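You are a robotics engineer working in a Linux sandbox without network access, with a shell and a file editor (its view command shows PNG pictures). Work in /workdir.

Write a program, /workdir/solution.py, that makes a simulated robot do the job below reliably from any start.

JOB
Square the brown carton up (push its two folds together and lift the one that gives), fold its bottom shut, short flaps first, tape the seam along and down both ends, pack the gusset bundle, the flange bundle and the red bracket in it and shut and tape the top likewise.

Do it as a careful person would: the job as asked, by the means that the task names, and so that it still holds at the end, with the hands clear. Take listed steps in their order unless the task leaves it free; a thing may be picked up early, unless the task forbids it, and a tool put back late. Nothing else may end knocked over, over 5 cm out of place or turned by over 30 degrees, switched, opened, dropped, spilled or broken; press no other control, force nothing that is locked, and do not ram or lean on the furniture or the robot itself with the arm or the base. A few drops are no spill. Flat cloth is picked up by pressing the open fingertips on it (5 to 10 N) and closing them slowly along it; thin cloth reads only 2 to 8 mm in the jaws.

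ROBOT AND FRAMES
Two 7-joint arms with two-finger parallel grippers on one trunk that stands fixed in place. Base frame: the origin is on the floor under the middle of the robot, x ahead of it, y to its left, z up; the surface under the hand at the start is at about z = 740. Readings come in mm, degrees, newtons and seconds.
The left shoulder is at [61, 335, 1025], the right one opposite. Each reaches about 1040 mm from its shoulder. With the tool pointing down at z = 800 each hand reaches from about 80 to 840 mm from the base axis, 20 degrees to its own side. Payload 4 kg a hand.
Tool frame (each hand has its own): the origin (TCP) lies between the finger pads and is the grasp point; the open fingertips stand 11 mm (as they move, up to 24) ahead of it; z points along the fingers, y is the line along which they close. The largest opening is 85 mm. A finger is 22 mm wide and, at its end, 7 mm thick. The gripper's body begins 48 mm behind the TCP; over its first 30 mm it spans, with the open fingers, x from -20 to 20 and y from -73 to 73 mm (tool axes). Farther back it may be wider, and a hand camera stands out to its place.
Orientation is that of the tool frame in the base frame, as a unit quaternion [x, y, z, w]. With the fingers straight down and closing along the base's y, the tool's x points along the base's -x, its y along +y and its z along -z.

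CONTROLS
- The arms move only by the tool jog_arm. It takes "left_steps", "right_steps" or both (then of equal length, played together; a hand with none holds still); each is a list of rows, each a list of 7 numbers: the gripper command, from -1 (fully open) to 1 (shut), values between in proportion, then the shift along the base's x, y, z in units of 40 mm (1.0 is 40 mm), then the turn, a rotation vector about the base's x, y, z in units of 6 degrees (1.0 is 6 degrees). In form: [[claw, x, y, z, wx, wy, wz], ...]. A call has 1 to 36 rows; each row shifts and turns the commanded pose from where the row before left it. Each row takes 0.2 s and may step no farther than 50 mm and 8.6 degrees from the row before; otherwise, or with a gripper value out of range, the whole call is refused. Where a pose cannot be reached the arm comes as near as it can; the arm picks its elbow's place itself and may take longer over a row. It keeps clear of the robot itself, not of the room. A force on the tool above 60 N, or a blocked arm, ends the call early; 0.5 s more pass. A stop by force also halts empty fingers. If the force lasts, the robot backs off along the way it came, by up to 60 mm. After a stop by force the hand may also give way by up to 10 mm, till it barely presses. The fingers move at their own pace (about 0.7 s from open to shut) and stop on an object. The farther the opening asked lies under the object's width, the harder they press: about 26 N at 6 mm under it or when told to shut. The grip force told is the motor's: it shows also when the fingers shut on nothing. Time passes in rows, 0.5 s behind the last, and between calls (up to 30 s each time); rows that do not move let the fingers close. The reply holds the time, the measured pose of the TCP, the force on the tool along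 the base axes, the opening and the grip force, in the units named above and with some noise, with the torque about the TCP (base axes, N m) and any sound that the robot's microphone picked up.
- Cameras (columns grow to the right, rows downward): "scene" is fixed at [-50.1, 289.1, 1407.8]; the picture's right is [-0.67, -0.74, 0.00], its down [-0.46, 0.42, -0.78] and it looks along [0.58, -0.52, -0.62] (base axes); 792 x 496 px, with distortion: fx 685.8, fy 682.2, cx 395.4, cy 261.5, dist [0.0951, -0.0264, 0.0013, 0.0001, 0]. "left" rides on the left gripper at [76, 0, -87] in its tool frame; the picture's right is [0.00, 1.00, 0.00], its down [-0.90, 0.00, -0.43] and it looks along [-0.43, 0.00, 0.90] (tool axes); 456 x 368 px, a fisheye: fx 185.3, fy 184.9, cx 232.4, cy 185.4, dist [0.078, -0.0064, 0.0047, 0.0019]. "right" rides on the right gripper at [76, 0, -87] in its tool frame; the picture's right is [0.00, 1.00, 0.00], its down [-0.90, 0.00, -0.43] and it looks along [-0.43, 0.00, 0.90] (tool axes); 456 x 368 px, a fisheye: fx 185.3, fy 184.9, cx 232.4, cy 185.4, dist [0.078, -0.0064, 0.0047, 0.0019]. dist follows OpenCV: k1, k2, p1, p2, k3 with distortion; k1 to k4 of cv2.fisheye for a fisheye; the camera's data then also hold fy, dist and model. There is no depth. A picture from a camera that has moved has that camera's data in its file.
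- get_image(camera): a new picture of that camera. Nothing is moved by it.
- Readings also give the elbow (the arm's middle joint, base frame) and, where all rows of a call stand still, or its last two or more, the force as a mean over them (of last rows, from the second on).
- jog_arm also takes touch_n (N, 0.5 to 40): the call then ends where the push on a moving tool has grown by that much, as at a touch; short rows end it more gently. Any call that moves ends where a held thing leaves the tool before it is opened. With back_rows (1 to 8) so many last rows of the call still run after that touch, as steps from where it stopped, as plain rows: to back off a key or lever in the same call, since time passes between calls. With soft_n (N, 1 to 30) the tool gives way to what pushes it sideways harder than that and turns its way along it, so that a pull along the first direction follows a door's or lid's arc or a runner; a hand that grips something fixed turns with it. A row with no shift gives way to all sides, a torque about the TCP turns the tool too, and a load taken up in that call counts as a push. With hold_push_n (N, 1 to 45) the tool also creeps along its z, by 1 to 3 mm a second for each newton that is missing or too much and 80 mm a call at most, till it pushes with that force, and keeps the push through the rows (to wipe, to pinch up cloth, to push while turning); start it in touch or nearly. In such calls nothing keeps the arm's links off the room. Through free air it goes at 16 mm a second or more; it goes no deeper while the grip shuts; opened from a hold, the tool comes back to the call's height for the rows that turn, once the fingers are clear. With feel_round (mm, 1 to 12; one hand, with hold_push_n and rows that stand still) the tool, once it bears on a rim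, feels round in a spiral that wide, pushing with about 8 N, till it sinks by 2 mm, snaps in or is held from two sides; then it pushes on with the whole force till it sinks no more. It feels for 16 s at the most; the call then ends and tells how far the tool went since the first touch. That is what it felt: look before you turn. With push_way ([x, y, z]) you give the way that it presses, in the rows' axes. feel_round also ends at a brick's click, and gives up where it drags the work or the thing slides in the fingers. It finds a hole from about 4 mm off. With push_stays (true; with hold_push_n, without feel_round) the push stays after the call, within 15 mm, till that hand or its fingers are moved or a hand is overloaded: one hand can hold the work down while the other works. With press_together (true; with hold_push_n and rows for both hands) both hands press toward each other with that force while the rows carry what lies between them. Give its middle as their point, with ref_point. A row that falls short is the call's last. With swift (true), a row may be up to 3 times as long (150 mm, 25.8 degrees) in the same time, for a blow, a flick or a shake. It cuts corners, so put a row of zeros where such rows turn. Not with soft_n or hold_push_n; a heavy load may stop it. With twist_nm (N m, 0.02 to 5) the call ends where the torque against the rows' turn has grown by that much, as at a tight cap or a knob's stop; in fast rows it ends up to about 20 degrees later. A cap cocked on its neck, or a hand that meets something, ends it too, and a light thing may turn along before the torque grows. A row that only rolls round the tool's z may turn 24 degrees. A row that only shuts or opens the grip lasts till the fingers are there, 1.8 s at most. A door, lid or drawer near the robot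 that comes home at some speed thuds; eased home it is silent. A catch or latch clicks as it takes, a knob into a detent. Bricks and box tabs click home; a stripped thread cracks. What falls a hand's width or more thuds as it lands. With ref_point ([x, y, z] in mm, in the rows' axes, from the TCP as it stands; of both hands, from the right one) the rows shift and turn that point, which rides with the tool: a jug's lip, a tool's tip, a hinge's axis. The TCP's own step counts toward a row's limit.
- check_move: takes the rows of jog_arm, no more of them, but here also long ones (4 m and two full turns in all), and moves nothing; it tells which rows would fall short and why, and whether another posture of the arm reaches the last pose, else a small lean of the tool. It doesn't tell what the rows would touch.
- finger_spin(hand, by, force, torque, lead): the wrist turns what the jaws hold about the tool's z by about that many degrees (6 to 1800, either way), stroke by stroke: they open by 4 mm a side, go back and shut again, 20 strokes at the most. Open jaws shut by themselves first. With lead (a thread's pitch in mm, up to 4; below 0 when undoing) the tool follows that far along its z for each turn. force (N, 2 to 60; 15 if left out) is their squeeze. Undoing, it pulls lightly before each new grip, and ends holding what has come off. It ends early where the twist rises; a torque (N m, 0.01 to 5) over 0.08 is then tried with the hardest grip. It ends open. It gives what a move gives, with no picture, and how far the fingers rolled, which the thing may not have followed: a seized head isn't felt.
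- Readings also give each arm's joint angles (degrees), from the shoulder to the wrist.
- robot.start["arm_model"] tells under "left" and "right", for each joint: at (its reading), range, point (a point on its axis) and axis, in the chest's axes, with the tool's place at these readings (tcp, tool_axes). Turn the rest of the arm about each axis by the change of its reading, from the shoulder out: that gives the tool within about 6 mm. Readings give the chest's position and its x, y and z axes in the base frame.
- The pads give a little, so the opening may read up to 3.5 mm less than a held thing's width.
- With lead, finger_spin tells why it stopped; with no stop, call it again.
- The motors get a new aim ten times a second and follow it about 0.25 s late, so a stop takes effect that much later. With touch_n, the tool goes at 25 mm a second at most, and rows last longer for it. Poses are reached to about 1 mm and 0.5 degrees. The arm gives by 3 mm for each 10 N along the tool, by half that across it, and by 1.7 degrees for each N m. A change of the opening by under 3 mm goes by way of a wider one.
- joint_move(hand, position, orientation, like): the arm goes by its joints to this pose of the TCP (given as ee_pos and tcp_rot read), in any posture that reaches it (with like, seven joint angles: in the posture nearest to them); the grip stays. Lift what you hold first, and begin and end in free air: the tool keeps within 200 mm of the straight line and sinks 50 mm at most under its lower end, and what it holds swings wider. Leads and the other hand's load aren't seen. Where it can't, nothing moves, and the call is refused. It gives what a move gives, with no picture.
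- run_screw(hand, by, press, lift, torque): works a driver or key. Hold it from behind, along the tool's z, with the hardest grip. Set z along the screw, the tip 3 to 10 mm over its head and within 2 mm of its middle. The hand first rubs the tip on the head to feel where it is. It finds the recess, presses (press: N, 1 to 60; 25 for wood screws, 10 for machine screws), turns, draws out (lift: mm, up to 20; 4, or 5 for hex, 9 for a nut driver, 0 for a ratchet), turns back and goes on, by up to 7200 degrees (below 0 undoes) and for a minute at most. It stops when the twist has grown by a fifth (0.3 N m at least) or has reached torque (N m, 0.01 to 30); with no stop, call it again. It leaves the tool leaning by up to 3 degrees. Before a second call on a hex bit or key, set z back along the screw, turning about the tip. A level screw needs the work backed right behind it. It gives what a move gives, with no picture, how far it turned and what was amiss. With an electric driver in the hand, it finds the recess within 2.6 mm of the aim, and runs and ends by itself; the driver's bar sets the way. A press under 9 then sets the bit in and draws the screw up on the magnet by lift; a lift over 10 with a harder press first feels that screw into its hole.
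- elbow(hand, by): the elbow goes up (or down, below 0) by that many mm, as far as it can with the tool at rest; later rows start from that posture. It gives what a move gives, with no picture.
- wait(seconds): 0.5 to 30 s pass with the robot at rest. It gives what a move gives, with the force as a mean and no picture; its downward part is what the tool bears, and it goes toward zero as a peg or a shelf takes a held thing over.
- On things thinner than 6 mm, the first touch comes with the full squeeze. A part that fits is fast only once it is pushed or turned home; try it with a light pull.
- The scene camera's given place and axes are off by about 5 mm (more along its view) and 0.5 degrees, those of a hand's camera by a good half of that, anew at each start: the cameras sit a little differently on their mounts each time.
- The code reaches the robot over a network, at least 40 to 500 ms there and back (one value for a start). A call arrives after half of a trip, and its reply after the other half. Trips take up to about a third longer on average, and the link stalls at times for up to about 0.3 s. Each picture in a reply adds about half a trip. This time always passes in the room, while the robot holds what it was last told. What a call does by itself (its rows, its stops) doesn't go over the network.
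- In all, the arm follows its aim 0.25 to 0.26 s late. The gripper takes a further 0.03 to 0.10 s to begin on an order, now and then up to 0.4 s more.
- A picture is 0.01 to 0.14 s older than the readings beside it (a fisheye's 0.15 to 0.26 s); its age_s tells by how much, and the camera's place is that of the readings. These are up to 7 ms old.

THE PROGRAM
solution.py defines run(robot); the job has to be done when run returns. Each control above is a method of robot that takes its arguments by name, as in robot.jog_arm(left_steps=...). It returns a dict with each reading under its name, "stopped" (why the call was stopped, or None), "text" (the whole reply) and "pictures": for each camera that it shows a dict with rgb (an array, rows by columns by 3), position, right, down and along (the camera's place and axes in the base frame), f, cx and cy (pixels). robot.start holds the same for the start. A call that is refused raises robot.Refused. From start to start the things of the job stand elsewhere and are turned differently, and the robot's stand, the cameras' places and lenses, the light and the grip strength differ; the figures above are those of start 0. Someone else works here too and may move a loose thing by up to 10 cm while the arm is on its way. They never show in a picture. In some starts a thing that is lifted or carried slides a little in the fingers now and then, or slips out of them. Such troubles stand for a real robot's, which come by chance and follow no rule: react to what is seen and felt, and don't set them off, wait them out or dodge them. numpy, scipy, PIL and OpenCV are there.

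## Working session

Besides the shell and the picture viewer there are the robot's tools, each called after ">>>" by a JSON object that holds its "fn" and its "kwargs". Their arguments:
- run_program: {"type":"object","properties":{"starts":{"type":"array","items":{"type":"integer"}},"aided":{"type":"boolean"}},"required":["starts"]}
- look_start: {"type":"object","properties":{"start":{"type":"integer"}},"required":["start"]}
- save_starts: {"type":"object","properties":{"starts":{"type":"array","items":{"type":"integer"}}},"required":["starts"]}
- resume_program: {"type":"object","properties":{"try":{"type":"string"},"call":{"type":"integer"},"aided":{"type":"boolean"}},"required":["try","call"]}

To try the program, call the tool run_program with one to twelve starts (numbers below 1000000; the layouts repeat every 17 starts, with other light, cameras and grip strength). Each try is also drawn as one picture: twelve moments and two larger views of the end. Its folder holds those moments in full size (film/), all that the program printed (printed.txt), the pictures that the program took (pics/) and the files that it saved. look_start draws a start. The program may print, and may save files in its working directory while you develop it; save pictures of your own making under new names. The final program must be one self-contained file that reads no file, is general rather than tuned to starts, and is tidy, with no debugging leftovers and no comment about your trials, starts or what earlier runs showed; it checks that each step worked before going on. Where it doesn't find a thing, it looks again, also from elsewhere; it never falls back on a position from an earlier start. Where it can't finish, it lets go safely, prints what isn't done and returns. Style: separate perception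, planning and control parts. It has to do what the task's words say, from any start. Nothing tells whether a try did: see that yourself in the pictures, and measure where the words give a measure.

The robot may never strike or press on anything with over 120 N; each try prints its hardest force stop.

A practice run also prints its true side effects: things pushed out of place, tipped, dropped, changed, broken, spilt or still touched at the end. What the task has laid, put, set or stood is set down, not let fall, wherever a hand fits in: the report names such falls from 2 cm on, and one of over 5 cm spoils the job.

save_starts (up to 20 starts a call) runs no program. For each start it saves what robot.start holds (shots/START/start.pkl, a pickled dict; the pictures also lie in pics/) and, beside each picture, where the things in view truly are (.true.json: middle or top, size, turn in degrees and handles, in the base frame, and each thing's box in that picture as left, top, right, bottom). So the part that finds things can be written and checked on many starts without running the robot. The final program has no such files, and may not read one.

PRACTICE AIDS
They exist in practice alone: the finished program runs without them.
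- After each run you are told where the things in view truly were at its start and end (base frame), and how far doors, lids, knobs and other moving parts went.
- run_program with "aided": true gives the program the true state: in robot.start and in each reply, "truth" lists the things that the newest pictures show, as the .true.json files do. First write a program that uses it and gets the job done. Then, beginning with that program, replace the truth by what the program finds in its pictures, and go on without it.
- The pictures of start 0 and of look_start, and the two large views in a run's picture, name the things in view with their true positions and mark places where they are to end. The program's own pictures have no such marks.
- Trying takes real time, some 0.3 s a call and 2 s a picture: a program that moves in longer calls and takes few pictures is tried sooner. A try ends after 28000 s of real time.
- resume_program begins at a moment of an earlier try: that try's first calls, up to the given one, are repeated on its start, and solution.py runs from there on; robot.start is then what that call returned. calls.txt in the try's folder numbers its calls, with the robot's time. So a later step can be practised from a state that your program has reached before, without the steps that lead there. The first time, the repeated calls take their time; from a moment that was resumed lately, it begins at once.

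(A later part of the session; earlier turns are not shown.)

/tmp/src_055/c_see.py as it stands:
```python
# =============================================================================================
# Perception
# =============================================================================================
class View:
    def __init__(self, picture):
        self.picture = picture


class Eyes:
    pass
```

```bash
cd /workdir; ls; ls src; wc -l src/*.py; cat build.sh; cat src/a_base.py src/b_dims.py
```

```text
__pycache__
build.sh
cam.py
crop.py
dev.py
ds.py
fake.py
fakeall.sh
kin.py
lay.py
lg.sh
lgs.sh
mont.py
off.py
pics
pv.py
runs
shots
show.sh
sm.sh
solution.py
src
st.py
start0
sweep.py
t.py
tp.py
v
a_base.py
b_dims.py
c_see.py
d_arm.py
e_paths.py
f_control.py
g_steps.py
z_dev.py
  119 src/a_base.py
   47 src/b_dims.py
  408 src/c_see.py
  133 src/d_arm.py
  235 src/e_paths.py
  190 src/f_control.py
  366 src/g_steps.py
  106 src/z_dev.py
 1604 total
#!/bin/bash
# build.sh [test file]: final program without an argument, else with the dev tail and the test
cd /workdir
cat src/[a-y]_*.py > solution.py
if [ -n "$1" ]; then cat src/z_dev.py "$1" >> solution.py; fi
python3 -m py_compile solution.py
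"""Erect a flat carton, tape its bottom, pack three goods in it, then shut and tape its top.

Parts: geometry helpers and dimensions, perception (pictures to poses), planning (poses to
hand paths and arm postures), control (paths to robot calls) and the steps of the job.
Lengths are in mm, angles in degrees, forces in N; poses are in the robot's base frame.
"""
from collections import namedtuple
from functools import cached_property, partial
from itertools import product

import cv2
import numpy as np
from scipy import ndimage, optimize
from scipy.spatial.transform import Rotation

# =============================================================================================
# Geometry
# =============================================================================================
X, Y, Z = np.eye(3)
HANDS = ("left", "right")
END = {"left": -1, "right": 1}      # the end of the carton's long axis that each hand serves

Pose = namedtuple("Pose", "p R gap", defaults=[None])    # gap: opening asked for, None to keep


class Trouble(Exception):
    """A step of the job did not work."""


def sin(deg):
    return np.sin(np.radians(deg))


def cos(deg):
    return np.cos(np.radians(deg))


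def unit(v):
    return np.asarray(v, float) / np.linalg.norm(v)


def heading(deg):
    return np.array([cos(deg), sin(deg), 0.0])


def heading_of(v):
    return np.degrees(np.arctan2(v[1], v[0]))


def nearest_turn(angle, to, period=360):
    """The angle, changed by whole periods to lie as near to `to` as it can."""
    return to + (angle - to + period / 2) % period - period / 2


def rot(axis, deg):
    x, y, z = axis
    k = np.array([[0, -z, y], [z, 0, -x], [-y, x, 0]])
    return np.eye(3) + sin(deg) * k + (1 - cos(deg)) * k @ k


def turn_between(r0, r1):
    """Rotation vector in degrees that takes the axes r0 to r1."""
    return Rotation.from_matrix(r1 @ r0.T).as_rotvec(degrees=True)


def axes(z, x):
    """Axes with this z, and their x as near to the given one as it can be."""
    z = unit(z)
    x = unit(x - z * (x @ z))
    return np.column_stack([x, np.cross(z, x), z])


def placed(point, R, local, gap=None):
    """Hand pose that puts the tool-frame point `local` at `point`."""
    return Pose(point - R @ np.asarray(local, float), R, gap)


def shifted(pose, by):
    return pose._replace(p=pose.p + by)


def between(a, b, k):
    turn = Rotation.from_rotvec(k * turn_between(a.R, b.R), degrees=True).as_matrix()
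    return Pose(a.p + k * (b.p - a.p), turn @ a.R, b.gap)


class Place(namedtuple("Place", "origin yaw")):
    """Where a thing stands: a point of it and the heading of its long axis."""

    @property
    def along(self):
        return heading(self.yaw)

    @property
    def across(self):
        return heading(self.yaw + 90)

    @property
    def R(self):
        return rot(Z, self.yaw)

    def at(self, along=0.0, across=0.0, up=0.0):
        return self.origin + self.R @ [along, across, up]

    def local(self, point):
        return (point - self.origin) @ self.R

    def moved(self, along=0.0, across=0.0, up=0.0):
        return Place(self.at(along, across, up), self.yaw)

    def agrees(self, other, mm, deg):
        return (np.linalg.norm(self.origin - other.origin) < mm
                and abs(nearest_turn(self.yaw - other.yaw, 0)) < deg)


def at_height(place, z):
    return Place(np.array([place.origin[0], place.origin[1], z]), place.yaw)


# =============================================================================================
# Dimensions
# =============================================================================================
BENCH = 740.0
CLEAR_HEIGHT = 1075.0       # hands at this height pass over everything on the bench
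CARRY_HEIGHT = 990.0        # a good held at this height passes over the upright carton
FINGER_HALF = 11.0          # half the width of a finger
FULL_GAP = 85.0

# The carton, between the middles of its boards. Its long axis points to the right hand's end.
# While it lies on a wall, its Place is on the bench under that wall's middle; once it stands,
# its Place is the middle of its body.
LENGTH, WIDTH, BOARD, FLAP, SLOT = 220.0, 150.0, 4.0, 76.0, 6.0
HALF_LENGTH, HALF_WIDTH = 114.0, 79.0               # to the outer faces
SHORT_HINGE, LONG_HINGE, TOP, FLOOR = 44.0, 48.0, 50.0, -42.0   # heights over the middle
# Its three stances, each named by the height of its Place.
LYING, INVERTED, UPRIGHT = BENCH, BENCH + LONG_HINGE + FLAP, BENCH + TOP

# shear: the angle between neighbouring walls; short, long: how far the flaps are folded in,
# those of the top once it is upright and before that those of the bottom; shut: they lie flat.
Shape = namedtuple("Shape", "stance shear short long shut", defaults=[90.0, 0.0, 0.0, False])
FLAT = Shape(LYING, 2.0)

# Where both arms reach well: to fold, pack and turn over, and to run the gun along the seam.
FOLDING_SPOT = Place(np.array([440.0, -195.0, 0.0]), -90.0)
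TAPING_SPOT = Place(np.array([425.0, -222.0, 0.0]), -141.0)

# The tape gun in its own frame: x along the handle to the roller, z up while it lies.
GUN_HEIGHT = 29.0
ROLLER, ROLLER_RADIUS = np.array([141.5, -50.5, 0.0]), 12.0
GUN_TIP = np.array([152.0, -50.0, -GUN_HEIGHT])
HANDLE_Y = -17.5

# grip_along, grip_up: where the fingertips take it; slot: its place along the carton.
Good = namedtuple("Good", "name colour grip_along grip_up slot symmetric")
GOODS = (Good("gusset bundle", "grey", -25.0, 5.0, 56.0, False),
         Good("flange bundle", "grey", 0.0, 5.0, -52.0, True),
         Good("red bracket", "red", 0.0, 12.0, 2.0, True))
TRAY_TOP = BENCH + 5


def gun_hold(slant, along, up):
    """A hold: the hand's pose in the gun's frame, its fingers either side of the handle."""
    R = axes([sin(slant), 0, -cos(slant)], np.array([cos(slant), 0, sin(slant)]))
    return Pose(np.array([along, HANDLE_Y, up]), R)
```

```bash
cd /workdir; cat src/c_see.py
```

```text
# =============================================================================================
# Perception: pictures
# =============================================================================================
BINS = 8        # directions in which edges are looked for

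# tray, bench: the shares of these in what surrounds a patch of colour.
Blob = namedtuple("Blob", "place area tray bench")


def edge_filters(angle):
    """A pair of filters that answer to steps and to thin lines with their normal at `angle`."""
    v, u = np.mgrid[-5:6, -5:6]
    n, t = (u * cos(angle) + v * sin(angle)) / 1.15, (v * cos(angle) - u * sin(angle)) / 2.2
    bell = np.exp(-(n * n + t * t) / 2)
    step, line = n * bell, (n * n - (n * n * bell).sum() / bell.sum()) * bell
    return 2 * step / np.abs(step).sum(), 1.7 * line / np.abs(line).sum()


class View:
    """A picture of a hand's fisheye camera: where points fall in it, its colours and its edges."""

    def __init__(self, picture, hand, mount_error=np.zeros(3)):
        self.position = picture["position"] + hand.R @ mount_error
        self.axes = np.array([picture[axis] for axis in ("right", "down", "along")], float)
        self.focal = np.array([picture["f"], picture["fy"]])
        self.centre = np.array([picture["cx"], picture["cy"]])
        self.dist, self.hand = np.array(picture["dist"], float), hand
        r, g, b = np.log(np.asarray(picture["rgb"], np.float32) + 12).transpose(2, 0, 1)
        self.tint = np.dstack([r - g, g - b, g])
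        self.lit = ndimage.binary_erosion(ndimage.binary_fill_holes(np.exp(g) > 22), iterations=4)
        self.free = self.lit & ~self.behind_fingers()

    def pixels(self, points):
        x, y, z = np.moveaxis((points - self.position).astype(np.float32)
                              @ self.axes.T.astype(np.float32), -1, 0)
        aside = np.hypot(x, y) + 1e-6
        angle = np.minimum(np.arctan2(aside, z), 1.5)
        scale = angle * np.polyval([*self.dist[::-1], 1], angle * angle) / aside
        return np.stack([x * scale, y * scale], -1) * self.focal + self.centre

    def behind_fingers(self):
        reach = 24 - 13 * (self.hand.gap / FULL_GAP) ** 2
        tips = [[FINGER_HALF, side * (self.hand.gap / 2 + 9), reach] for side in (-1, 1)]
        (left, row), (right, _) = self.pixels(self.hand.p + tips @ self.hand.R.T)
        v, u = np.indices(self.lit.shape)
        return v > row - 10 + 0.9 * np.maximum(0, np.maximum(left - 8 - u, u - right - 8))

    @cached_property
    def edges(self):
        """How strong an edge of each direction is at each pixel."""
        tint = self.tint * np.float32([2.5, 2.5, 1])
        energy = np.array([np.sqrt(sum(np.square(cv2.filter2D(tint, -1, kernel)).sum(2)
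                                       for kernel in edge_filters(180 * i / BINS)))
                           for i in range(BINS)])
        return np.maximum(energy - np.roll(energy, BINS // 2, 0), 0)

    @cached_property
    def near_edges(self):
        """How sure it is that an edge of each direction lies within a few pixels."""
        disc = cv2.getStructuringElement(cv2.MORPH_ELLIPSE, (5, 5))
        return np.array([cv2.GaussianBlur(cv2.dilate(sureness(edges) * self.free, disc), (0, 0), 1)
                         for edges in self.edges])

    @cached_property
    def hue(self):
        """How much redder than green, and greener than blue, each pixel is than the bench."""
        a, b, light = cv2.GaussianBlur(self.tint, (0, 0), 0.8).transpose(2, 0, 1)
        wood = self.free & (a > 0.02) & (b > 0.12) & (a + b < 0.75) & (light > np.log(100))
        return a - np.median(a[wood]), b - np.median(b[wood])

    def coloured(self, colour):
        a, b = self.hue
        return self.free & {
            "red": (a > 0.22) & (a - b > 0.36),
            "grey": (b < -0.13) & (b - a < 0.05) & (a < 0.04) & (self.tint[..., 2] > np.log(58)),
            "green": (a < -0.2) & (b - a > 0.08),
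            "wood": (np.abs(a) < 0.2) & (b > -0.1)}[colour]

    def blobs(self, colour, height, step=2.0):
        """The patches of a colour, taken to lie on a level plane."""
        offsets = np.arange(-440, 440, step)
        plane = np.stack(np.broadcast_arrays(self.position[0] + offsets,
                                             self.position[1] + offsets[:, None], height), -1)
        pixels = self.pixels(plane)
        patches = cv2.morphologyEx(self.at(self.coloured(colour), pixels).astype(np.uint8),
                                   cv2.MORPH_OPEN, np.ones((2, 2)))
        grounds = [self.at(self.coloured(ground), pixels) for ground in ("green", "wood")]
        for outline in cv2.findContours(patches, cv2.RETR_LIST, cv2.CHAIN_APPROX_NONE)[0]:
            area = -cv2.contourArea(outline, True) * step ** 2
            if 300 < area < 12000:
                middle, (length, width), yaw = cv2.minAreaRect(outline)
                around = np.zeros_like(patches)
                cv2.ellipse(around, (middle, (length + 16, width + 16), yaw), 1, 4)
                tray, bench = (ground[around > 0].mean() for ground in grounds)
                yield Blob(Place(plane[0, 0] + [middle[0] * step, middle[1] * step, 0],
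                                 yaw + 90 * (width > length)), area, tray, bench)

    def at(self, image, pixels, *layer):
        """The image's values at the nearest pixels; beyond its border, zero."""
        u, v = np.moveaxis(np.rint(pixels).astype(int), -1, 0)
        rows, columns = self.lit.shape
        inside = (u >= 0) & (u < columns) & (v >= 0) & (v < rows)
        return image[(*layer, v * inside, u * inside)] * inside

    def lines(self, points, steps):
        """For short edges in space: pixels, unit normals, bins of direction, lengths in pixels."""
        pixels = self.pixels(points)
        du, dv = np.moveaxis(self.pixels(points + steps / 4) - pixels, -1, 0) * 4
        length = np.hypot(du, dv) + 1e-6
        bins = np.rint(np.arctan2(du, -dv) * BINS / np.pi).astype(int) % BINS
        return pixels, np.stack([-dv, du], -1) / length[..., None], bins, length

    def sees(self, sketch):
        """Which of a sketch's edge points are hidden neither by the fingers nor by its boards."""
        seen = self.at(self.free, self.pixels(sketch.points))
        rays = sketch.points - self.position
        margin = 1 - 7 / np.linalg.norm(rays, axis=1)
        for corner, a, b in sketch.boards:
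            inverse = np.linalg.inv(np.column_stack([a, b, np.cross(a, b)]))
            start, way = inverse @ (self.position - corner), rays @ inverse.T
            k = -start[2] / (way[:, 2] + 1e-12)
            hit = start[:2] + k[:, None] * way[:, :2]
            seen &= ~((k > 0) & (k < margin) & (np.abs(hit - 0.5) < 0.495).all(1))
        return seen


def sureness(strength):
    return strength ** 2 / (strength ** 2 + 0.03 ** 2)


# =============================================================================================
# Perception: sketches of the things, and how they are fitted to pictures
# =============================================================================================
# points, steps: middles and spans of short pieces of edge; boards: (corner, side, side) each.
Sketch = namedtuple("Sketch", "points steps boards", defaults=[()])


def sketch_of(lines, spacing, boards=()):
    """A sketch of lines, each given by its corners."""
    points, steps = [], []
    for line in lines:
        for a, b in zip(line, line[1:]):
            count = max(1, int(np.linalg.norm(b - a) / spacing + 0.87))
            points.append(a + np.outer(np.arange(count) + 0.5, b - a) / count)
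            steps.append(np.tile((b - a) / count, (count, 1)))
    return Sketch(np.vstack(points), np.vstack(steps), boards)


def posed(sketch, p, R):
    return Sketch(p + sketch.points @ R.T, sketch.steps @ R.T)


def polygon(z, *corners):
    return np.array([(x, y, z) for x, y in corners + corners[:1]], float)


def circle(z, x, y, radius):
    angles = np.linspace(0, 360, int(radius / 2) + 9)[1:]
    return polygon(z, *zip(x + radius * cos(angles), y + radius * sin(angles)))


GUN_SKETCH = sketch_of([circle(24, 37.3, 9.8, 37.2), circle(24, 37.3, 9.8, 54.3),
                        circle(26, 142.4, -50, 12),
                        polygon(9.5, (-154, -28.3), (-21, -28.3), (-21, -6.7), (-154, -6.7))], 6)

# Each good as it may lie on its broad side; the gusset bundle looks different when upside down.
GOOD_SKETCHES = {
    "gusset bundle": [
        sketch_of([polygon(18, (-40, -25), (40, -25), (40, -13), (-12, 25), (-40, 25)) * mirror,
                   circle(18, 2.5, -6.5, 6) * mirror, polygon(18, (-24, -25), (-24, 25))[:2]], 4)
        for mirror in ([1, 1, 1], [1, -1, 1])],
    "flange bundle": [
        sketch_of([polygon(24, *[(side * x, side * y) for side in (1, -1) for x, y in (
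            (10, -22), (37, -9), (42, -4), (42, 4), (37, 9), (10, 22), (0, 24))]),
                   circle(24, 0, 0, 16), circle(24, 32.5, 0, 4.5), circle(24, -32.5, 0, 4.5)], 4)],
    "red bracket": [
        sketch_of([np.array([(-40, y, 6), (-14, y, 36), (14, y, 36), (40, y, 6)]) for y in (-23, 23)]
                  + [np.array([(x, -24, 4), (x, 24, 4)]) for x in (-40, 40)]
                  + [circle(4, x, 0, 4.3) for x in (-24, 24)], 4)]}


def fingers_sketch(hand):
    """The inner faces of the wide open finger pads, and the light strips along their sides."""
    face = [(-9.1, 42.6, -25.2), (-9.1, 42.6, 10.1), (10.4, 42.6, 10.1)]
    strip = [(10.4, y, z) for y, z in ((45, 10.1), (50.6, 10.1), (50.6, -25.2), (45, -25.2))]
    return sketch_of([hand.p + (np.array(line) * [1, side, 1]) @ hand.R.T
                      for line in (face, strip + strip[:1]) for side in (-1, 1)], 2)


def carton_sketch(place, shape):
    """The outlines of the outer faces of all walls and flaps."""
    lying = shape.stance == LYING
    sideways, upward = (Z, -place.across) if lying else (place.across, Z)
    long, short = LENGTH * place.along, WIDTH * (place.along * cos(shape.shear)
                                                 + sideways * sin(shape.shear))
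    first = place.at(-LENGTH / 2, 0, BOARD) if lying else place.origin - (long + short) / 2
    corners = first + np.array([0 * long, long, long + short, short, 0 * long])
    lines, boards = [], []
    for i, (a, b) in enumerate(zip(corners, corners[1:])):
        run = unit(b - a)
        out = np.cross(run, upward)
        hinge, angle = (SHORT_HINGE, shape.short) if i % 2 else (LONG_HINGE, shape.long)
        face, width, height = a + BOARD * out - hinge * upward, b - a, 2 * hinge * upward
        lines.append([face, face + width, face + width + height, face + height, face])
        boards.append((face - BOARD / 2 * out, width, height))
        for side, fold, shut in ((upward, angle, shape.shut),
                                 (-upward, 0, shape.stance == UPRIGHT)):
            fold = 90 if shut else fold
            root = a + BOARD / 2 * out + hinge * side + SLOT / 2 * run
            width, height = b - a - SLOT * run, FLAP * (side * cos(fold) - out * sin(fold))
            face = root + BOARD / 2 * (out * cos(fold) + side * sin(fold))
            boards.append((root, width, height))
            if not shut:
                lines.append([face, face + height, face + height + width, face + width])
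            elif i % 2 == 0:
                lines += [[face, face + height], [face + width, face + height + width]]
    return sketch_of(lines, 7, boards)


def match(views, sketch):
    """How surely the sketch's visible edges lie on edges of the pictures, from 0 to 1."""
    support = total = 0.0
    for view in views:
        seen = view.sees(sketch)
        pixels, normals, bins, lengths = view.lines(sketch.points[seen], sketch.steps[seen])
        strength = [view.at(view.edges, pixels + k * normals, bins) for k in (-1, 0, 1)]
        support += lengths @ sureness(np.max(strength, 0))
        total += lengths.sum()
    return support / max(total, 60)


def scan(views, sketch, place, reach, turn, step, count=3):
    """The best few places for a sketch, within `reach` and `turn` of where it is drawn."""
    offsets = np.arange(-(reach // step), reach // step + 1) * step
    shifts = np.array([(x, y, 0) for x in offsets for y in offsets], np.float32)
    size = np.linalg.norm((sketch.points - place.origin)[:, :2], axis=1).max()
    turns = np.linspace(-turn, turn, 2 * int(np.radians(turn) * size / step / 1.5 + 1) + 1)
    scores = np.zeros((len(turns), len(shifts)))
    for view in views:
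        seen = np.flatnonzero(view.sees(sketch) | (not sketch.boards))
        seen = seen[::len(seen) // 110 + 1]
        weights = view.lines(sketch.points[seen], sketch.steps[seen])[3]
        for score, angle in zip(scores, turns):
            R = rot(Z, angle).T
            points = (sketch.points[seen] - place.origin) @ R + place.origin + shifts[:, None]
            pixels, _, bins, _ = view.lines(points, sketch.steps[seen] @ R)
            score += view.at(view.near_edges, pixels, bins) @ weights / max(weights.sum(), 1)
    peaks = scores.reshape(len(turns), len(offsets), -1)
    peaks = (peaks * (peaks == ndimage.maximum_filter(peaks, 3))).ravel()
    return [Place(place.origin + shifts[best % len(shifts)], place.yaw + turns[best // len(shifts)])
            for best in np.argsort(-peaks)[:count]]


def refine(views, draw, values, spreads):
    """The values, each known to its spread, for which draw(values) lies on the pictures' edges."""
    first = values = np.array(values, float)
    for reach in (7, 5, 4, 3, 2, 2):
        sketch = draw(values)
        nudged = [draw(values + 0.1 * nudge).points for nudge in np.eye(len(values))]
        rows, misses = [np.diag(1 / np.array(spreads))], [(first - values) / spreads]
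        for view in views:
            seen = view.sees(sketch)
            pixels, normals, bins, lengths = view.lines(sketch.points[seen], sketch.steps[seen])
            miss, sure = nearest_edges(view, pixels, normals, bins, reach)
            weights = np.sqrt(sure * lengths / 10 / (1 + (2 * miss / reach) ** 2))
            slopes = [10 * ((view.pixels(points[seen]) - pixels) * normals).sum(1)
                      for points in nudged]
            rows.append(np.transpose(slopes) * weights[:, None])
            misses.append(miss * weights)
        values = values + np.linalg.lstsq(np.vstack(rows), np.hstack(misses), rcond=None)[0]
    return values


def nearest_edges(view, pixels, normals, bins, reach):
    """How far along its normal each pixel's nearest clear edge lies, and how sure that is."""
    offsets = np.arange(-reach - 0.5, reach + 0.6, 0.5)
    u, v = np.moveaxis(pixels[:, None] + offsets[:, None] * normals[:, None], -1, 0)
    strength = ndimage.map_coordinates(view.edges, [bins[:, None] + 0 * u, v, u], order=1)
    middle, offsets = strength[:, 1:-1], offsets[1:-1]
    sure = sureness(middle) * ((middle >= strength[:, :-2]) & (middle >= strength[:, 2:]))
    best = np.argmax(sure * middle ** 0.25 * np.exp(-(offsets / reach) ** 2), 1)
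    return offsets[best], sure[np.arange(len(best)), best]


def mount_error(picture, hand):
    """How far a hand's camera sits from its given place, told by where it sees the fingers."""
    view = View(picture, hand)
    view.free = view.lit

    def draw(error):
        return fingers_sketch(shifted(hand, -hand.R @ error))

    errors = [refine([view], draw, guess, [10] * 3) for guess in product((-5, 0, 5), repeat=3)]
    error = max(errors, key=lambda error: match([view], draw(error)))
    return error if match([view], draw(error)) > 0.8 else np.zeros(3)


def fit_lying(view, sketch, seed, reach):
    """(match, Place) of a rigid thing that lies, turned any way, within `reach` of a point."""
    def place(values):
        return Place(np.array([*values[:2], seed[2]]), values[2])

    def draw(values):
        return posed(sketch, place(values).origin, place(values).R)

    starts = scan([view], draw([*seed[:2], 0]), Place(seed, 0), reach, 180, reach / 6, 4)
    fits = [refine([view], draw, [*start.origin[:2], start.yaw], [20] * 3) for start in starts]
    return best_of((match([view], draw(values)), place(values)) for values in fits)


def best_of(fits):
    return max(fits, key=lambda fit: fit[0], default=(0, None))


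# =============================================================================================
# Perception: finding the things
# =============================================================================================
def find_carton(views, guess, shapes, reach=125, turn=30):
    """The carton's place and shape, if it is seen in about one of these shapes near the guess."""
    fits = []
    for shape in shapes:
        def read(values):
            return (Place(np.array([*values[:2], shape.stance]), values[2]),
                    Shape(shape.stance, *values[3:], shape.shut))

        place = at_height(guess, shape.stance)
        spreads = [20, 20, 10, 3, 8, 8] if shape.stance != LYING else [20, 20, 10, 3, 0.1, 0.1]
        for start in scan(views, carton_sketch(place, shape), place, reach, turn, 7):
            found = read(refine(views, lambda values: carton_sketch(*read(values)),
                                [*start.origin[:2], start.yaw, *shape[1:4]], spreads))
            fits.append((match(views, carton_sketch(*found)), found))
    score, found = best_of(fits)
    DEBUG[:] = fits
    return found if score > 0.62 else None


def find_gun(view):
    """The tape gun as it lies on the bench, found from its red hub."""
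    hubs = [blob.place.origin for blob in view.blobs("red", BENCH + 53) if blob.area > 2800]
    fits = [fit_lying(view, GUN_SKETCH, hub - 24 * Z, 45) for hub in hubs]
    score, place = best_of(fits)
    DEBUG[:] = fits
    return place if score > 0.7 else None


def find_hold(view):
    """How the hand that took the picture holds the gun."""
    def draw(values):
        hold = gun_hold(*values)
        R = view.hand.R @ hold.R.T
        return posed(GUN_SKETCH, view.hand.p - R @ hold.p, R)

    fits = [refine([view], draw, [slant, along, 2], [10] * 3)
            for slant in range(22, 60, 5) for along in (-66, -56, -46)]
    fits = [(match([view], draw(values)), values) for values in fits]
    score, values = best_of(fits)
    DEBUG[:] = fits
    return gun_hold(*values) if score > 0.6 else None


def find_good(good, view, carton):
    """Where a good lies outside the carton."""
    fits, others = [], [other for other in GOODS if other.colour == good.colour and other != good]
    for blob in view.blobs(good.colour, TRAY_TOP + 18):
        if blob.area < 900 or blob.tray + blob.bench < 0.6 or within(carton, blob.place.origin):
            continue
        seed = at_height(blob.place, TRAY_TOP if blob.tray > blob.bench else BENCH)
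        own, *rivals = [best_of(fit_lying(view, sketch, seed.origin, 24)
                                for sketch in GOOD_SKETCHES[each.name]) for each in [good, *others]]
        rival = best_of(rivals)[0]
        DEBUG.append((good.name, blob, own, rival))
        if own[0] > max(0.75, rival):
            fits.append(own)
        elif rival < 0.75:
            # It has toppled, and is taken across the middle of its patch of colour.
            fits.append((0.1 * (blob.tray + blob.bench), seed.moved(-good.grip_along)))
    return best_of(fits)[1]


def within(carton, point):
    return bool(np.all(np.abs(carton.local(point)[:2]) < [HALF_LENGTH, HALF_WIDTH]))


def area_packed(colour, view, carton):
    """How much of a colour is seen inside the open carton."""
    return sum(blob.area for blob in view.blobs(colour, carton.origin[2] + FLOOR + 18)
               if within(carton, blob.place.origin))


def tape_contrasts(views, carton, shape):
    """How much the seam's line differs in hue from the card beside it, at points along it."""
    stations = ([((along, 0, TOP), Z) for along in np.linspace(-100, 100, 11)]
                + [((end * HALF_LENGTH, 0, TOP - down), end * carton.along)
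                   for end in (-1, 1) for down in (12, 24, 36)])
    across = np.outer([-10, -7, 7, 10, -50, -42, 42, 50], carton.across)
    contrasts = np.zeros(len(stations))
    for view, (i, (point, normal)) in product(views, enumerate(stations)):
        pixels = view.pixels(carton.at(*point) + across)
        facing = unit(view.position - carton.at(*point)) @ normal
        if facing > 0.25 and view.at(view.free, pixels).all():
            a, b = (np.diff(view.at(hue, pixels).reshape(2, -1).mean(1))[0] for hue in view.hue)
            contrasts[i] = max(contrasts[i], -a + abs(b) / 3)
    return contrasts


DEBUG = []
```

```bash
cd /workdir; cat src/d_arm.py src/e_paths.py
```

```text
# =============================================================================================
# Planning: arm postures
# =============================================================================================
class ArmModel:
    """Kinematics of one arm. It foresees the postures that the arm takes along a path."""

    def __init__(self, start, hand):
        model = start["arm_model"][hand]
        chest, origin = np.array(start["chest axes"]).T, np.array(start["chest position"])
        self.outward = -END[hand]
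        self.zero = np.array(model["at"])
        self.low, self.high = np.array(model["range"]).T
        self.points = np.array(model["point"]) @ chest.T + origin
        self.axes = np.array([unit(chest @ axis) for axis in model["axis"]])
        self.tool = Pose(chest @ model["tcp"] + origin, chest @ np.array(model["tool_axes"]).T)
        self.straight, points, joint_axes = self.forward(np.zeros(7))
        self.shoulder = points[1]
        self.upper, self.fore = np.diff(points[[1, 3, 5], 2])
        self.hand_length = self.straight.p[2] - points[5, 2]
        self.signs = np.sign([axis @ (Y if i % 2 else Z) for i, axis in enumerate(joint_axes)])

    def forward(self, q):
        """Tool pose, and a point on and the axis of each joint."""
        R, shift, points, joint_axes = np.eye(3), np.zeros(3), [], []
        for point, axis, angle in zip(self.points, self.axes, q - self.zero):
            points.append(R @ point + shift)
            joint_axes.append(R @ axis)
            R = R @ rot(axis, angle)
            shift = points[-1] - R @ point
        tool = Pose(R @ self.tool.p + shift, R @ self.tool.R)
        return tool, np.array(points), np.array(joint_axes)

    def wrist(self, pose):
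        return pose.p - pose.R[:, 2] * self.hand_length

    def stretch(self, pose):
        return np.linalg.norm(self.wrist(pose) - self.shoulder)

    def elbow_circle(self, wrist):
        """Unit vectors from the shoulder: to the wrist, square to that upward, and outward."""
        line = unit(wrist - self.shoulder)
        up = unit(Z - line * line[2])
        return line, up, self.outward * np.cross(up, line)

    def posture(self, pose, swivel):
        """Joint angles for a pose, with the elbow swung outward by `swivel`."""
        wrist, reach = self.wrist(pose), self.stretch(pose)
        line, up, out = self.elbow_circle(wrist)
        ahead = (self.upper ** 2 - self.fore ** 2 + reach ** 2) / (2 * reach)
        aside = np.sqrt(max(self.upper ** 2 - ahead ** 2, 1.0))
        upper = unit(line * ahead + aside * (cos(swivel) * up + sin(swivel) * out))
        fore = unit(wrist - self.shoulder - upper * self.upper)
        hinge = self.signs[3] * unit(np.cross(upper, fore))
        bend = np.degrees(np.arccos(upper @ fore))
        frames = [np.column_stack([np.cross(hinge, v), hinge, v]) for v in (upper, fore)]

        def euler(R, sign):
            a, b, c = Rotation.from_matrix(R).as_euler("ZYZ", degrees=True)
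            return [a, b, c] if sign > 0 else [a + 180, -b, c + 180]

        q = [*euler(frames[0], self.signs[1]), self.signs[3] * bend,
             *euler(frames[1].T @ pose.R @ self.straight.R.T, self.signs[5])]
        return self.follow(nearest_turn(np.array(q) * self.signs, 0), pose)[0]

    def follow(self, q, pose):
        """The least joint motion that reaches a nearby pose; also the joints' points."""
        for _ in range(3):
            tool, points, joint_axes = self.forward(q)
            error = np.r_[(pose.p - tool.p) / 300, np.radians(turn_between(tool.R, pose.R))]
            if np.linalg.norm(error) < 2e-3:
                break
            J = np.vstack([np.cross(joint_axes, tool.p - points).T / 300, joint_axes.T])
            q = q + np.degrees(J.T @ np.linalg.solve(J @ J.T + 1e-4 * np.eye(6), error))
        return q, points

    def ease(self, q, path):
        """The least room, in degrees, to joint limits and to awkward elbows along a path."""
        room, before = np.inf, path[0]
        for goal in path:
            count = max(np.linalg.norm(goal.p - before.p) / 35,
                        np.linalg.norm(turn_between(before.R, goal.R)) / 8)
            for k in np.linspace(0, 1, int(count) + 2)[1:]:
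                pose = between(before, goal, k)
                q, points = self.follow(q, pose)
                _, up, out = self.elbow_circle(points[5])
                elbow = points[3] - self.shoulder
                swivel = np.degrees(np.arctan2(elbow @ out, elbow @ up))
                limits = np.minimum(q - self.low, self.high - q) * [.5, 1, .3, 1.5, .3, 1, .5]
                room = min(room, limits.min(), (swivel + 40) / 2, (95 - swivel) / 2,
                           np.hypot(q[1], 4) if abs(q[1]) < 15 else np.inf,
                           (self.upper + self.fore - 3 - self.stretch(pose)) / 2)
                if room < -10:
                    return room
            before = goal
        return room

    def best_posture(self, path):
        """The posture at the path's first pose that leaves most room along it, and that room."""
        postures = [self.posture(path[0], swivel) for swivel in (20, 35, 5, 50, -10, 65)]
        room, q = max(((self.ease(q, path), q) for q in postures), key=lambda way: min(way[0], 25))
        return q, room

    def raised(self, pose, height=CLEAR_HEIGHT):
        """The pose at a clear height, drawn toward the shoulder till the arm is not stretched."""
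        pose = shifted(pose, Z * max(0.0, height - pose.p[2]))
        for _ in range(40):
            if self.stretch(pose) > 685:
                pose = shifted(pose, 10 * unit((self.shoulder - self.wrist(pose)) * [1, 1, 0]))
        return pose

    def flight(self, q, start, goal):
        """Free-air path. The hand twists the long way round where the short way has no room."""
        def split(R):
            axis = np.cross(-Z, R[:, 2])
            size = np.linalg.norm(axis)
            swing = Rotation.from_rotvec(axis / max(size, 1e-9) * np.arctan2(size, -R[2, 2]))
            return swing.as_rotvec(degrees=True), heading_of(swing.inv().apply(R[:, 0]))

        def path(twist):
            count = int(max(abs(twist), np.linalg.norm(swing1 - swing0)) / 16)
            return [Pose(start.p + k * (goal.p - start.p),
                         Rotation.from_rotvec(swing0 + k * (swing1 - swing0), True).as_matrix()
                         @ axes(-Z, heading(twist0 + k * twist)), goal.gap)
                    for k in np.linspace(0, 1, count + 2)[1:]]

        (swing0, twist0), (swing1, twist1) = split(start.R), split(goal.R)
        short = nearest_turn(twist1 - twist0, 0)
        if abs(short) < 45:
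            return path(short)
        ways = [path(short), path(short - 360 * np.sign(short))]
        return max(ways, key=lambda way: min(self.ease(q, [start] + way), 8))


# =============================================================================================
# Planning: hand poses
# =============================================================================================
CLAMP_GAP, FOLD_GAP = 55.0, 30.0


def both_hands(pose_of, *args, **options):
    return {hand: pose_of(hand, *args, **options) for hand in HANDS}


def in_turn(steps):
    """[{hand: pose}, ...] as {hand: [poses]}."""
    return {hand: [step[hand] for step in steps] for hand in steps[0]}


def lifted(step, by):
    return {hand: shifted(pose, Z * by) for hand, pose in step.items()}


def looking(model, target):
    """A point of the bench in the middle of what the fingers leave of the camera's view."""
    way = unit((target - model.shoulder) * [1, 1, 0])
    over = model.shoulder + way * max((target - model.shoulder) @ way - 45, 320)
    return model.raised(Pose(over, axes(-Z, way), FULL_GAP))


def parked(hand):
    return Pose(np.array([400.0, -195.0 - END[hand] * 340, CLEAR_HEIGHT]), axes(-Z, X), FULL_GAP)


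def leaning(hand, carton, lean):
    """Fingers down, camera toward this hand's end of the carton, wrist leant that way."""
    outward = END[hand] * carton.along
    return axes(-outward * sin(lean) - Z * cos(lean), outward)


# ---- squaring
def folds(carton, shear):
    """The carton's left fold on the bench, and the right fold that rises."""
    return (carton.at(-LENGTH / 2, 0, 5),
            carton.at(LENGTH / 2 + WIDTH * cos(shear), 0, 5 + WIDTH * sin(shear)))


def on_folds(carton, shear, push_left, push_right):
    """Fingertips against the two folds, leaning out of the way of the walls as these rise."""
    low, high = folds(carton, shear)
    lean_left = np.interp(shear, [20, 75, 90, 115, 130], [0, 20, 30, 40, 50])
    lean_right = np.interp(shear, [20, 60, 130], [0, 25, 50])
    low = low + carton.along * push_left + Z * (22 * sin(lean_left) - 3.5)
    return {"left": placed(low, leaning("left", carton, lean_left),
                           [-FINGER_HALF, 0, 23], FOLD_GAP),
            "right": placed(high + push_right * unit(low - high),
                            leaning("right", carton, -lean_right),
                            [-FINGER_HALF, 0, 14], FOLD_GAP)}


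def squaring(carton, shear):
    """Steps that raise the right fold to well past square, as the card springs back.

    The carton is slid into the room that it frees, away from what lies beside its left fold.
    """
    steps = []
    for angle in (6, 10, 20, 30, 45, 60, 75, 90, 100, 115, 130):
        if angle > shear:
            slide = 0.9 * WIDTH * max(0.0, cos(shear) - max(cos(angle), 0.0))
            steps.append(on_folds(carton.moved(slide), angle,
                                  np.interp(angle, [6, 10, 20, 30], [18, 12, 8, 3]),
                                  np.interp(angle, [6, 10, 20, 30], [13, 9, 5, 0])))
    return steps, carton.moved(slide + 22)


# ---- carrying the carton between both hands
def clamp_from_side(hand, carton, half, roll, tilt):
    """Open fingertips on an end wall, `half` from the carton's middle, the hand behind them.

    At roll 0 the camera hangs below the hand; at 90 it faces the robot. Tilt takes the wrist
    away from the camera's side.
    """
    outward = END[hand] * carton.along
    back = rot(-carton.along, roll) @ Z
    edge = FINGER_HALF * np.sign(tilt)
    R = axes(-outward * cos(tilt) - back * sin(tilt), -back)
    return placed(carton.origin + outward * half + back * edge, R, [-edge, 0, 21], CLAMP_GAP)


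def clamp_from_above(hand, carton, half, up):
    """Open fingers flat against an end wall, pointing down."""
    R = rot(carton.along, -10 * END[hand]) @ leaning(hand, carton, 6)
    return placed(carton.at(END[hand] * half, 0, up), R, [-FINGER_HALF, 0, 21], CLAMP_GAP)


def on_the_way(start, goal, k):
    return Place(start.origin + k * (goal.origin - start.origin),
                 start.yaw + k * nearest_turn(goal.yaw - start.yaw, 0))


def standing_up(carton, shear):
    """Stages (place, roll, tilt) that take the lying carton onto its top flaps."""
    middle = carton.moved(WIDTH / 2 * cos(shear), 0, WIDTH / 2 * sin(shear) - 6)
    high = at_height(FOLDING_SPOT, 900)
    return ([(middle, 0, 48), (middle.moved(up=35), 0, 48)]
            + [(on_the_way(middle.moved(up=35), high, k), 0, 48 - 28 * k ** 2) for k in (0.5, 1)]
            + [(high, roll, max(1, 20 - roll / 3)) for roll in range(15, 91, 15)]
            + [(at_height(high, INVERTED + up), 90, 1) for up in (20, -15)])


def turning_over(carton):
    """Stages (place, roll, tilt) that take the carton from its top flaps onto its bottom."""
    high = at_height(FOLDING_SPOT, INVERTED + 65)
    return ([(carton, 20, 35), (carton.moved(up=65), 20, 35)]
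            + [(high, 20, tilt) for tilt in (25, 15, 5, 0)]
            + [(high, 20 - roll, 0) for roll in range(15, 181, 15)]
            + [(high, -160, tilt) for tilt in (-5, -15, -25, -35)]
            + [(at_height(high, UPRIGHT + up), -160, -35) for up in (20, -22)])


# ---- flaps
def on_short_flap(hand, carton, angle, off=0.0):
    """Shut fingertips on the outer face of this hand's short flap, folded in by `angle`."""
    outward = END[hand] * carton.along
    R = leaning(hand, carton, np.interp(angle, [130, 160], [25, 8]))
    normal = outward * cos(angle) + Z * sin(angle)
    point = (carton.at(END[hand] * (HALF_LENGTH - 2), 0, SHORT_HINGE)
             + 53 * (Z * cos(angle) - outward * sin(angle)) + normal * (2 + off))
    return placed(point, R, [-FINGER_HALF * np.sign(normal @ R[:, 0]), 0, 24], 0)


def on_long_flap(hand, carton, angle, off=0.0):
    """Shut fingertips on a long flap: the left hand has the near one, the right the far one."""
    outward, R = END[hand] * carton.across, leaning(hand, carton, 45)
    normal = outward * cos(angle) + Z * sin(angle)
    point = (carton.at(0, END[hand] * (HALF_WIDTH - 2), LONG_HINGE)
             + 58 * (Z * cos(angle) - outward * sin(angle)) + normal * (2 + off))
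    return placed(point, R, [FINGER_HALF, -7 * np.sign(outward @ R[:, 1]), 24], 0)


def holding_down(carton, along, up, across=0.0):
    """Open left hand with a fingertip on each long flap, `up` over the shut carton's top."""
    way = heading(carton.yaw + 45)
    R = axes(way * sin(50) - Z * cos(50), Z)
    return placed(carton.at(along, across, TOP + up), R, [-FINGER_HALF, 0, 21], FULL_GAP)


# ---- the tape gun
def hand_on_gun(gun, hold, gap=None):
    return Pose(gun.p + gun.R @ hold.p, gun.R @ hold.R, gap)


def gun_on_tip(place, pitch):
    """The gun at its place on the bench, its handle raised by `pitch` about its tip."""
    return placed(place.at(*GUN_TIP), place.R @ rot(Y, pitch), GUN_TIP)


def gun_rolling(carton, point, pitch):
    """The gun with its roller at a point in the carton's frame; its handle leads at `pitch`."""
    x = -(carton.along * cos(pitch) + Z * sin(pitch))
    return placed(carton.at(*point), axes(carton.across, x), ROLLER)


def roller_give(hand, roller, force):
    """How far a force on the roller moves it, by the give of the arm that holds the gun."""
    lever = roller - hand.p
    return (hand.R @ ([0.15, 0.15, 0.3] * (force @ hand.R))
            + np.radians(1.7e-3) * np.cross(np.cross(lever, force), lever))


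# The roller's middle in the carton's frame, the gun's pitch, and the force on the roller.
Roll = namedtuple("Roll", "point pitch push")


def in_air(along, across, up, pitch):
    return Roll(np.array([along, across, up], float), pitch, np.zeros(3))


def on_carton(along, up, facing, pitch, force):
    """The roller on a point of the carton whose face looks up, tipped by `facing` along it."""
    normal = np.array([sin(facing), 0.0, cos(facing)])
    return Roll(np.array([along, 0.0, up]) + ROLLER_RADIUS * normal, pitch, force * normal)


TO_SEAM = [in_air(0, 180, 125, 45), in_air(-150, 70, 115, 55), in_air(-150, 0, 75, 70),
           in_air(-146, 0, -12, 88)]
UP_FIRST_END = ([on_carton(-HALF_LENGTH, up, -90, 88, 5.8) for up in (-12, 44)]
                + [on_carton(-HALF_LENGTH, TOP, facing, 88, 6.2) for facing in (-60, -30)]
                + [on_carton(along, TOP, 0, 88, 7.5) for along in (-108, -62)])
ALONG_SEAM = [on_carton(along, TOP, 0, pitch, 8)
              for along, pitch in ((-62, 88), (20, 85), (106, 75))]
# Pressing with the handle low would pry the gun in the jaws, so the roller passes the second
# edge lightly.
TO_EDGE = [on_carton(106, TOP, 0, 65, 3), on_carton(108, TOP, 0, 30, 2)]
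ROUND_EDGE = [on_carton(112, TOP, 0, 27, 2), in_air(121, 0, 63, 24), in_air(128, 0, 56, 21),
              in_air(130, 0, 48, 20), in_air(130, 0, 40, 20)]
DOWN_SECOND_END = [on_carton(HALF_LENGTH, up, 90, 20, 5.6) for up in (40, -7)]
CUTTING = [on_carton(HALF_LENGTH, -7, 90, pitch, 5) for pitch in range(42, 67, 4)]
FROM_SEAM = [in_air(152, 0, -5, 45), in_air(165, 0, 90, 40), in_air(140, 150, 90, 40)]


def hand_for_roll(carton, roll, hold):
    """The hand's aim for a roll, deeper by what the arm gives under its push."""
    hand = hand_on_gun(gun_rolling(carton, roll.point, roll.pitch), hold)
    return shifted(hand, -roller_give(hand, carton.at(*roll.point), carton.R @ roll.push))


# ---- goods
def on_good(good, place, up=0.0, gap=None):
    return Pose(place.at(good.grip_along, 0, good.grip_up + 22.5 + up), axes(-Z, place.along), gap)


def in_slot(good, carton, side, up=0.0):
    """The hand that holds a good `up` over its slot, its camera on that side of the carton.

    It leans away from the nearer end wall and, higher up, keeps to the carton's middle.
    """
    lean = good.slot / 3 * np.interp(up, [95, 200], [1, 0])
    R = rot(carton.across, -lean) @ axes(-Z, side * carton.across)
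    along = good.slot * np.interp(up, [22, 95, 200], [1, 0.5, 0])
    return Pose(carton.at(along, -20 * side, FLOOR + good.grip_up + 22.5 + up), R)


def way_to_pack(model, good, place, carton):
    """Of the ways round to take a good and to set it in, the one that leaves the arm most room."""
    places = [place, Place(place.origin, place.yaw + 180)][:1 + good.symmetric]
    ways = []
    for place, side in product(places, (1, -1)):
        taking = [on_good(good, place, 100, 72), on_good(good, place), on_good(good, place, 50),
                  model.raised(on_good(good, place), CARRY_HEIGHT)]
        setting = [in_slot(good, carton, side, up) for up in (200, 95, 0)]
        q, room = model.best_posture(taking[::-1])
        room = min(room, model.ease(q, [taking[-1], *model.flight(q, taking[-1], setting[0]),
                                        *setting]))
        ways.append((min(room, 12) + side, place, side,
                     [*taking, *model.flight(q, taking[-1], setting[0]), *setting]))
    return max(ways, key=lambda way: way[0])[1:]
```

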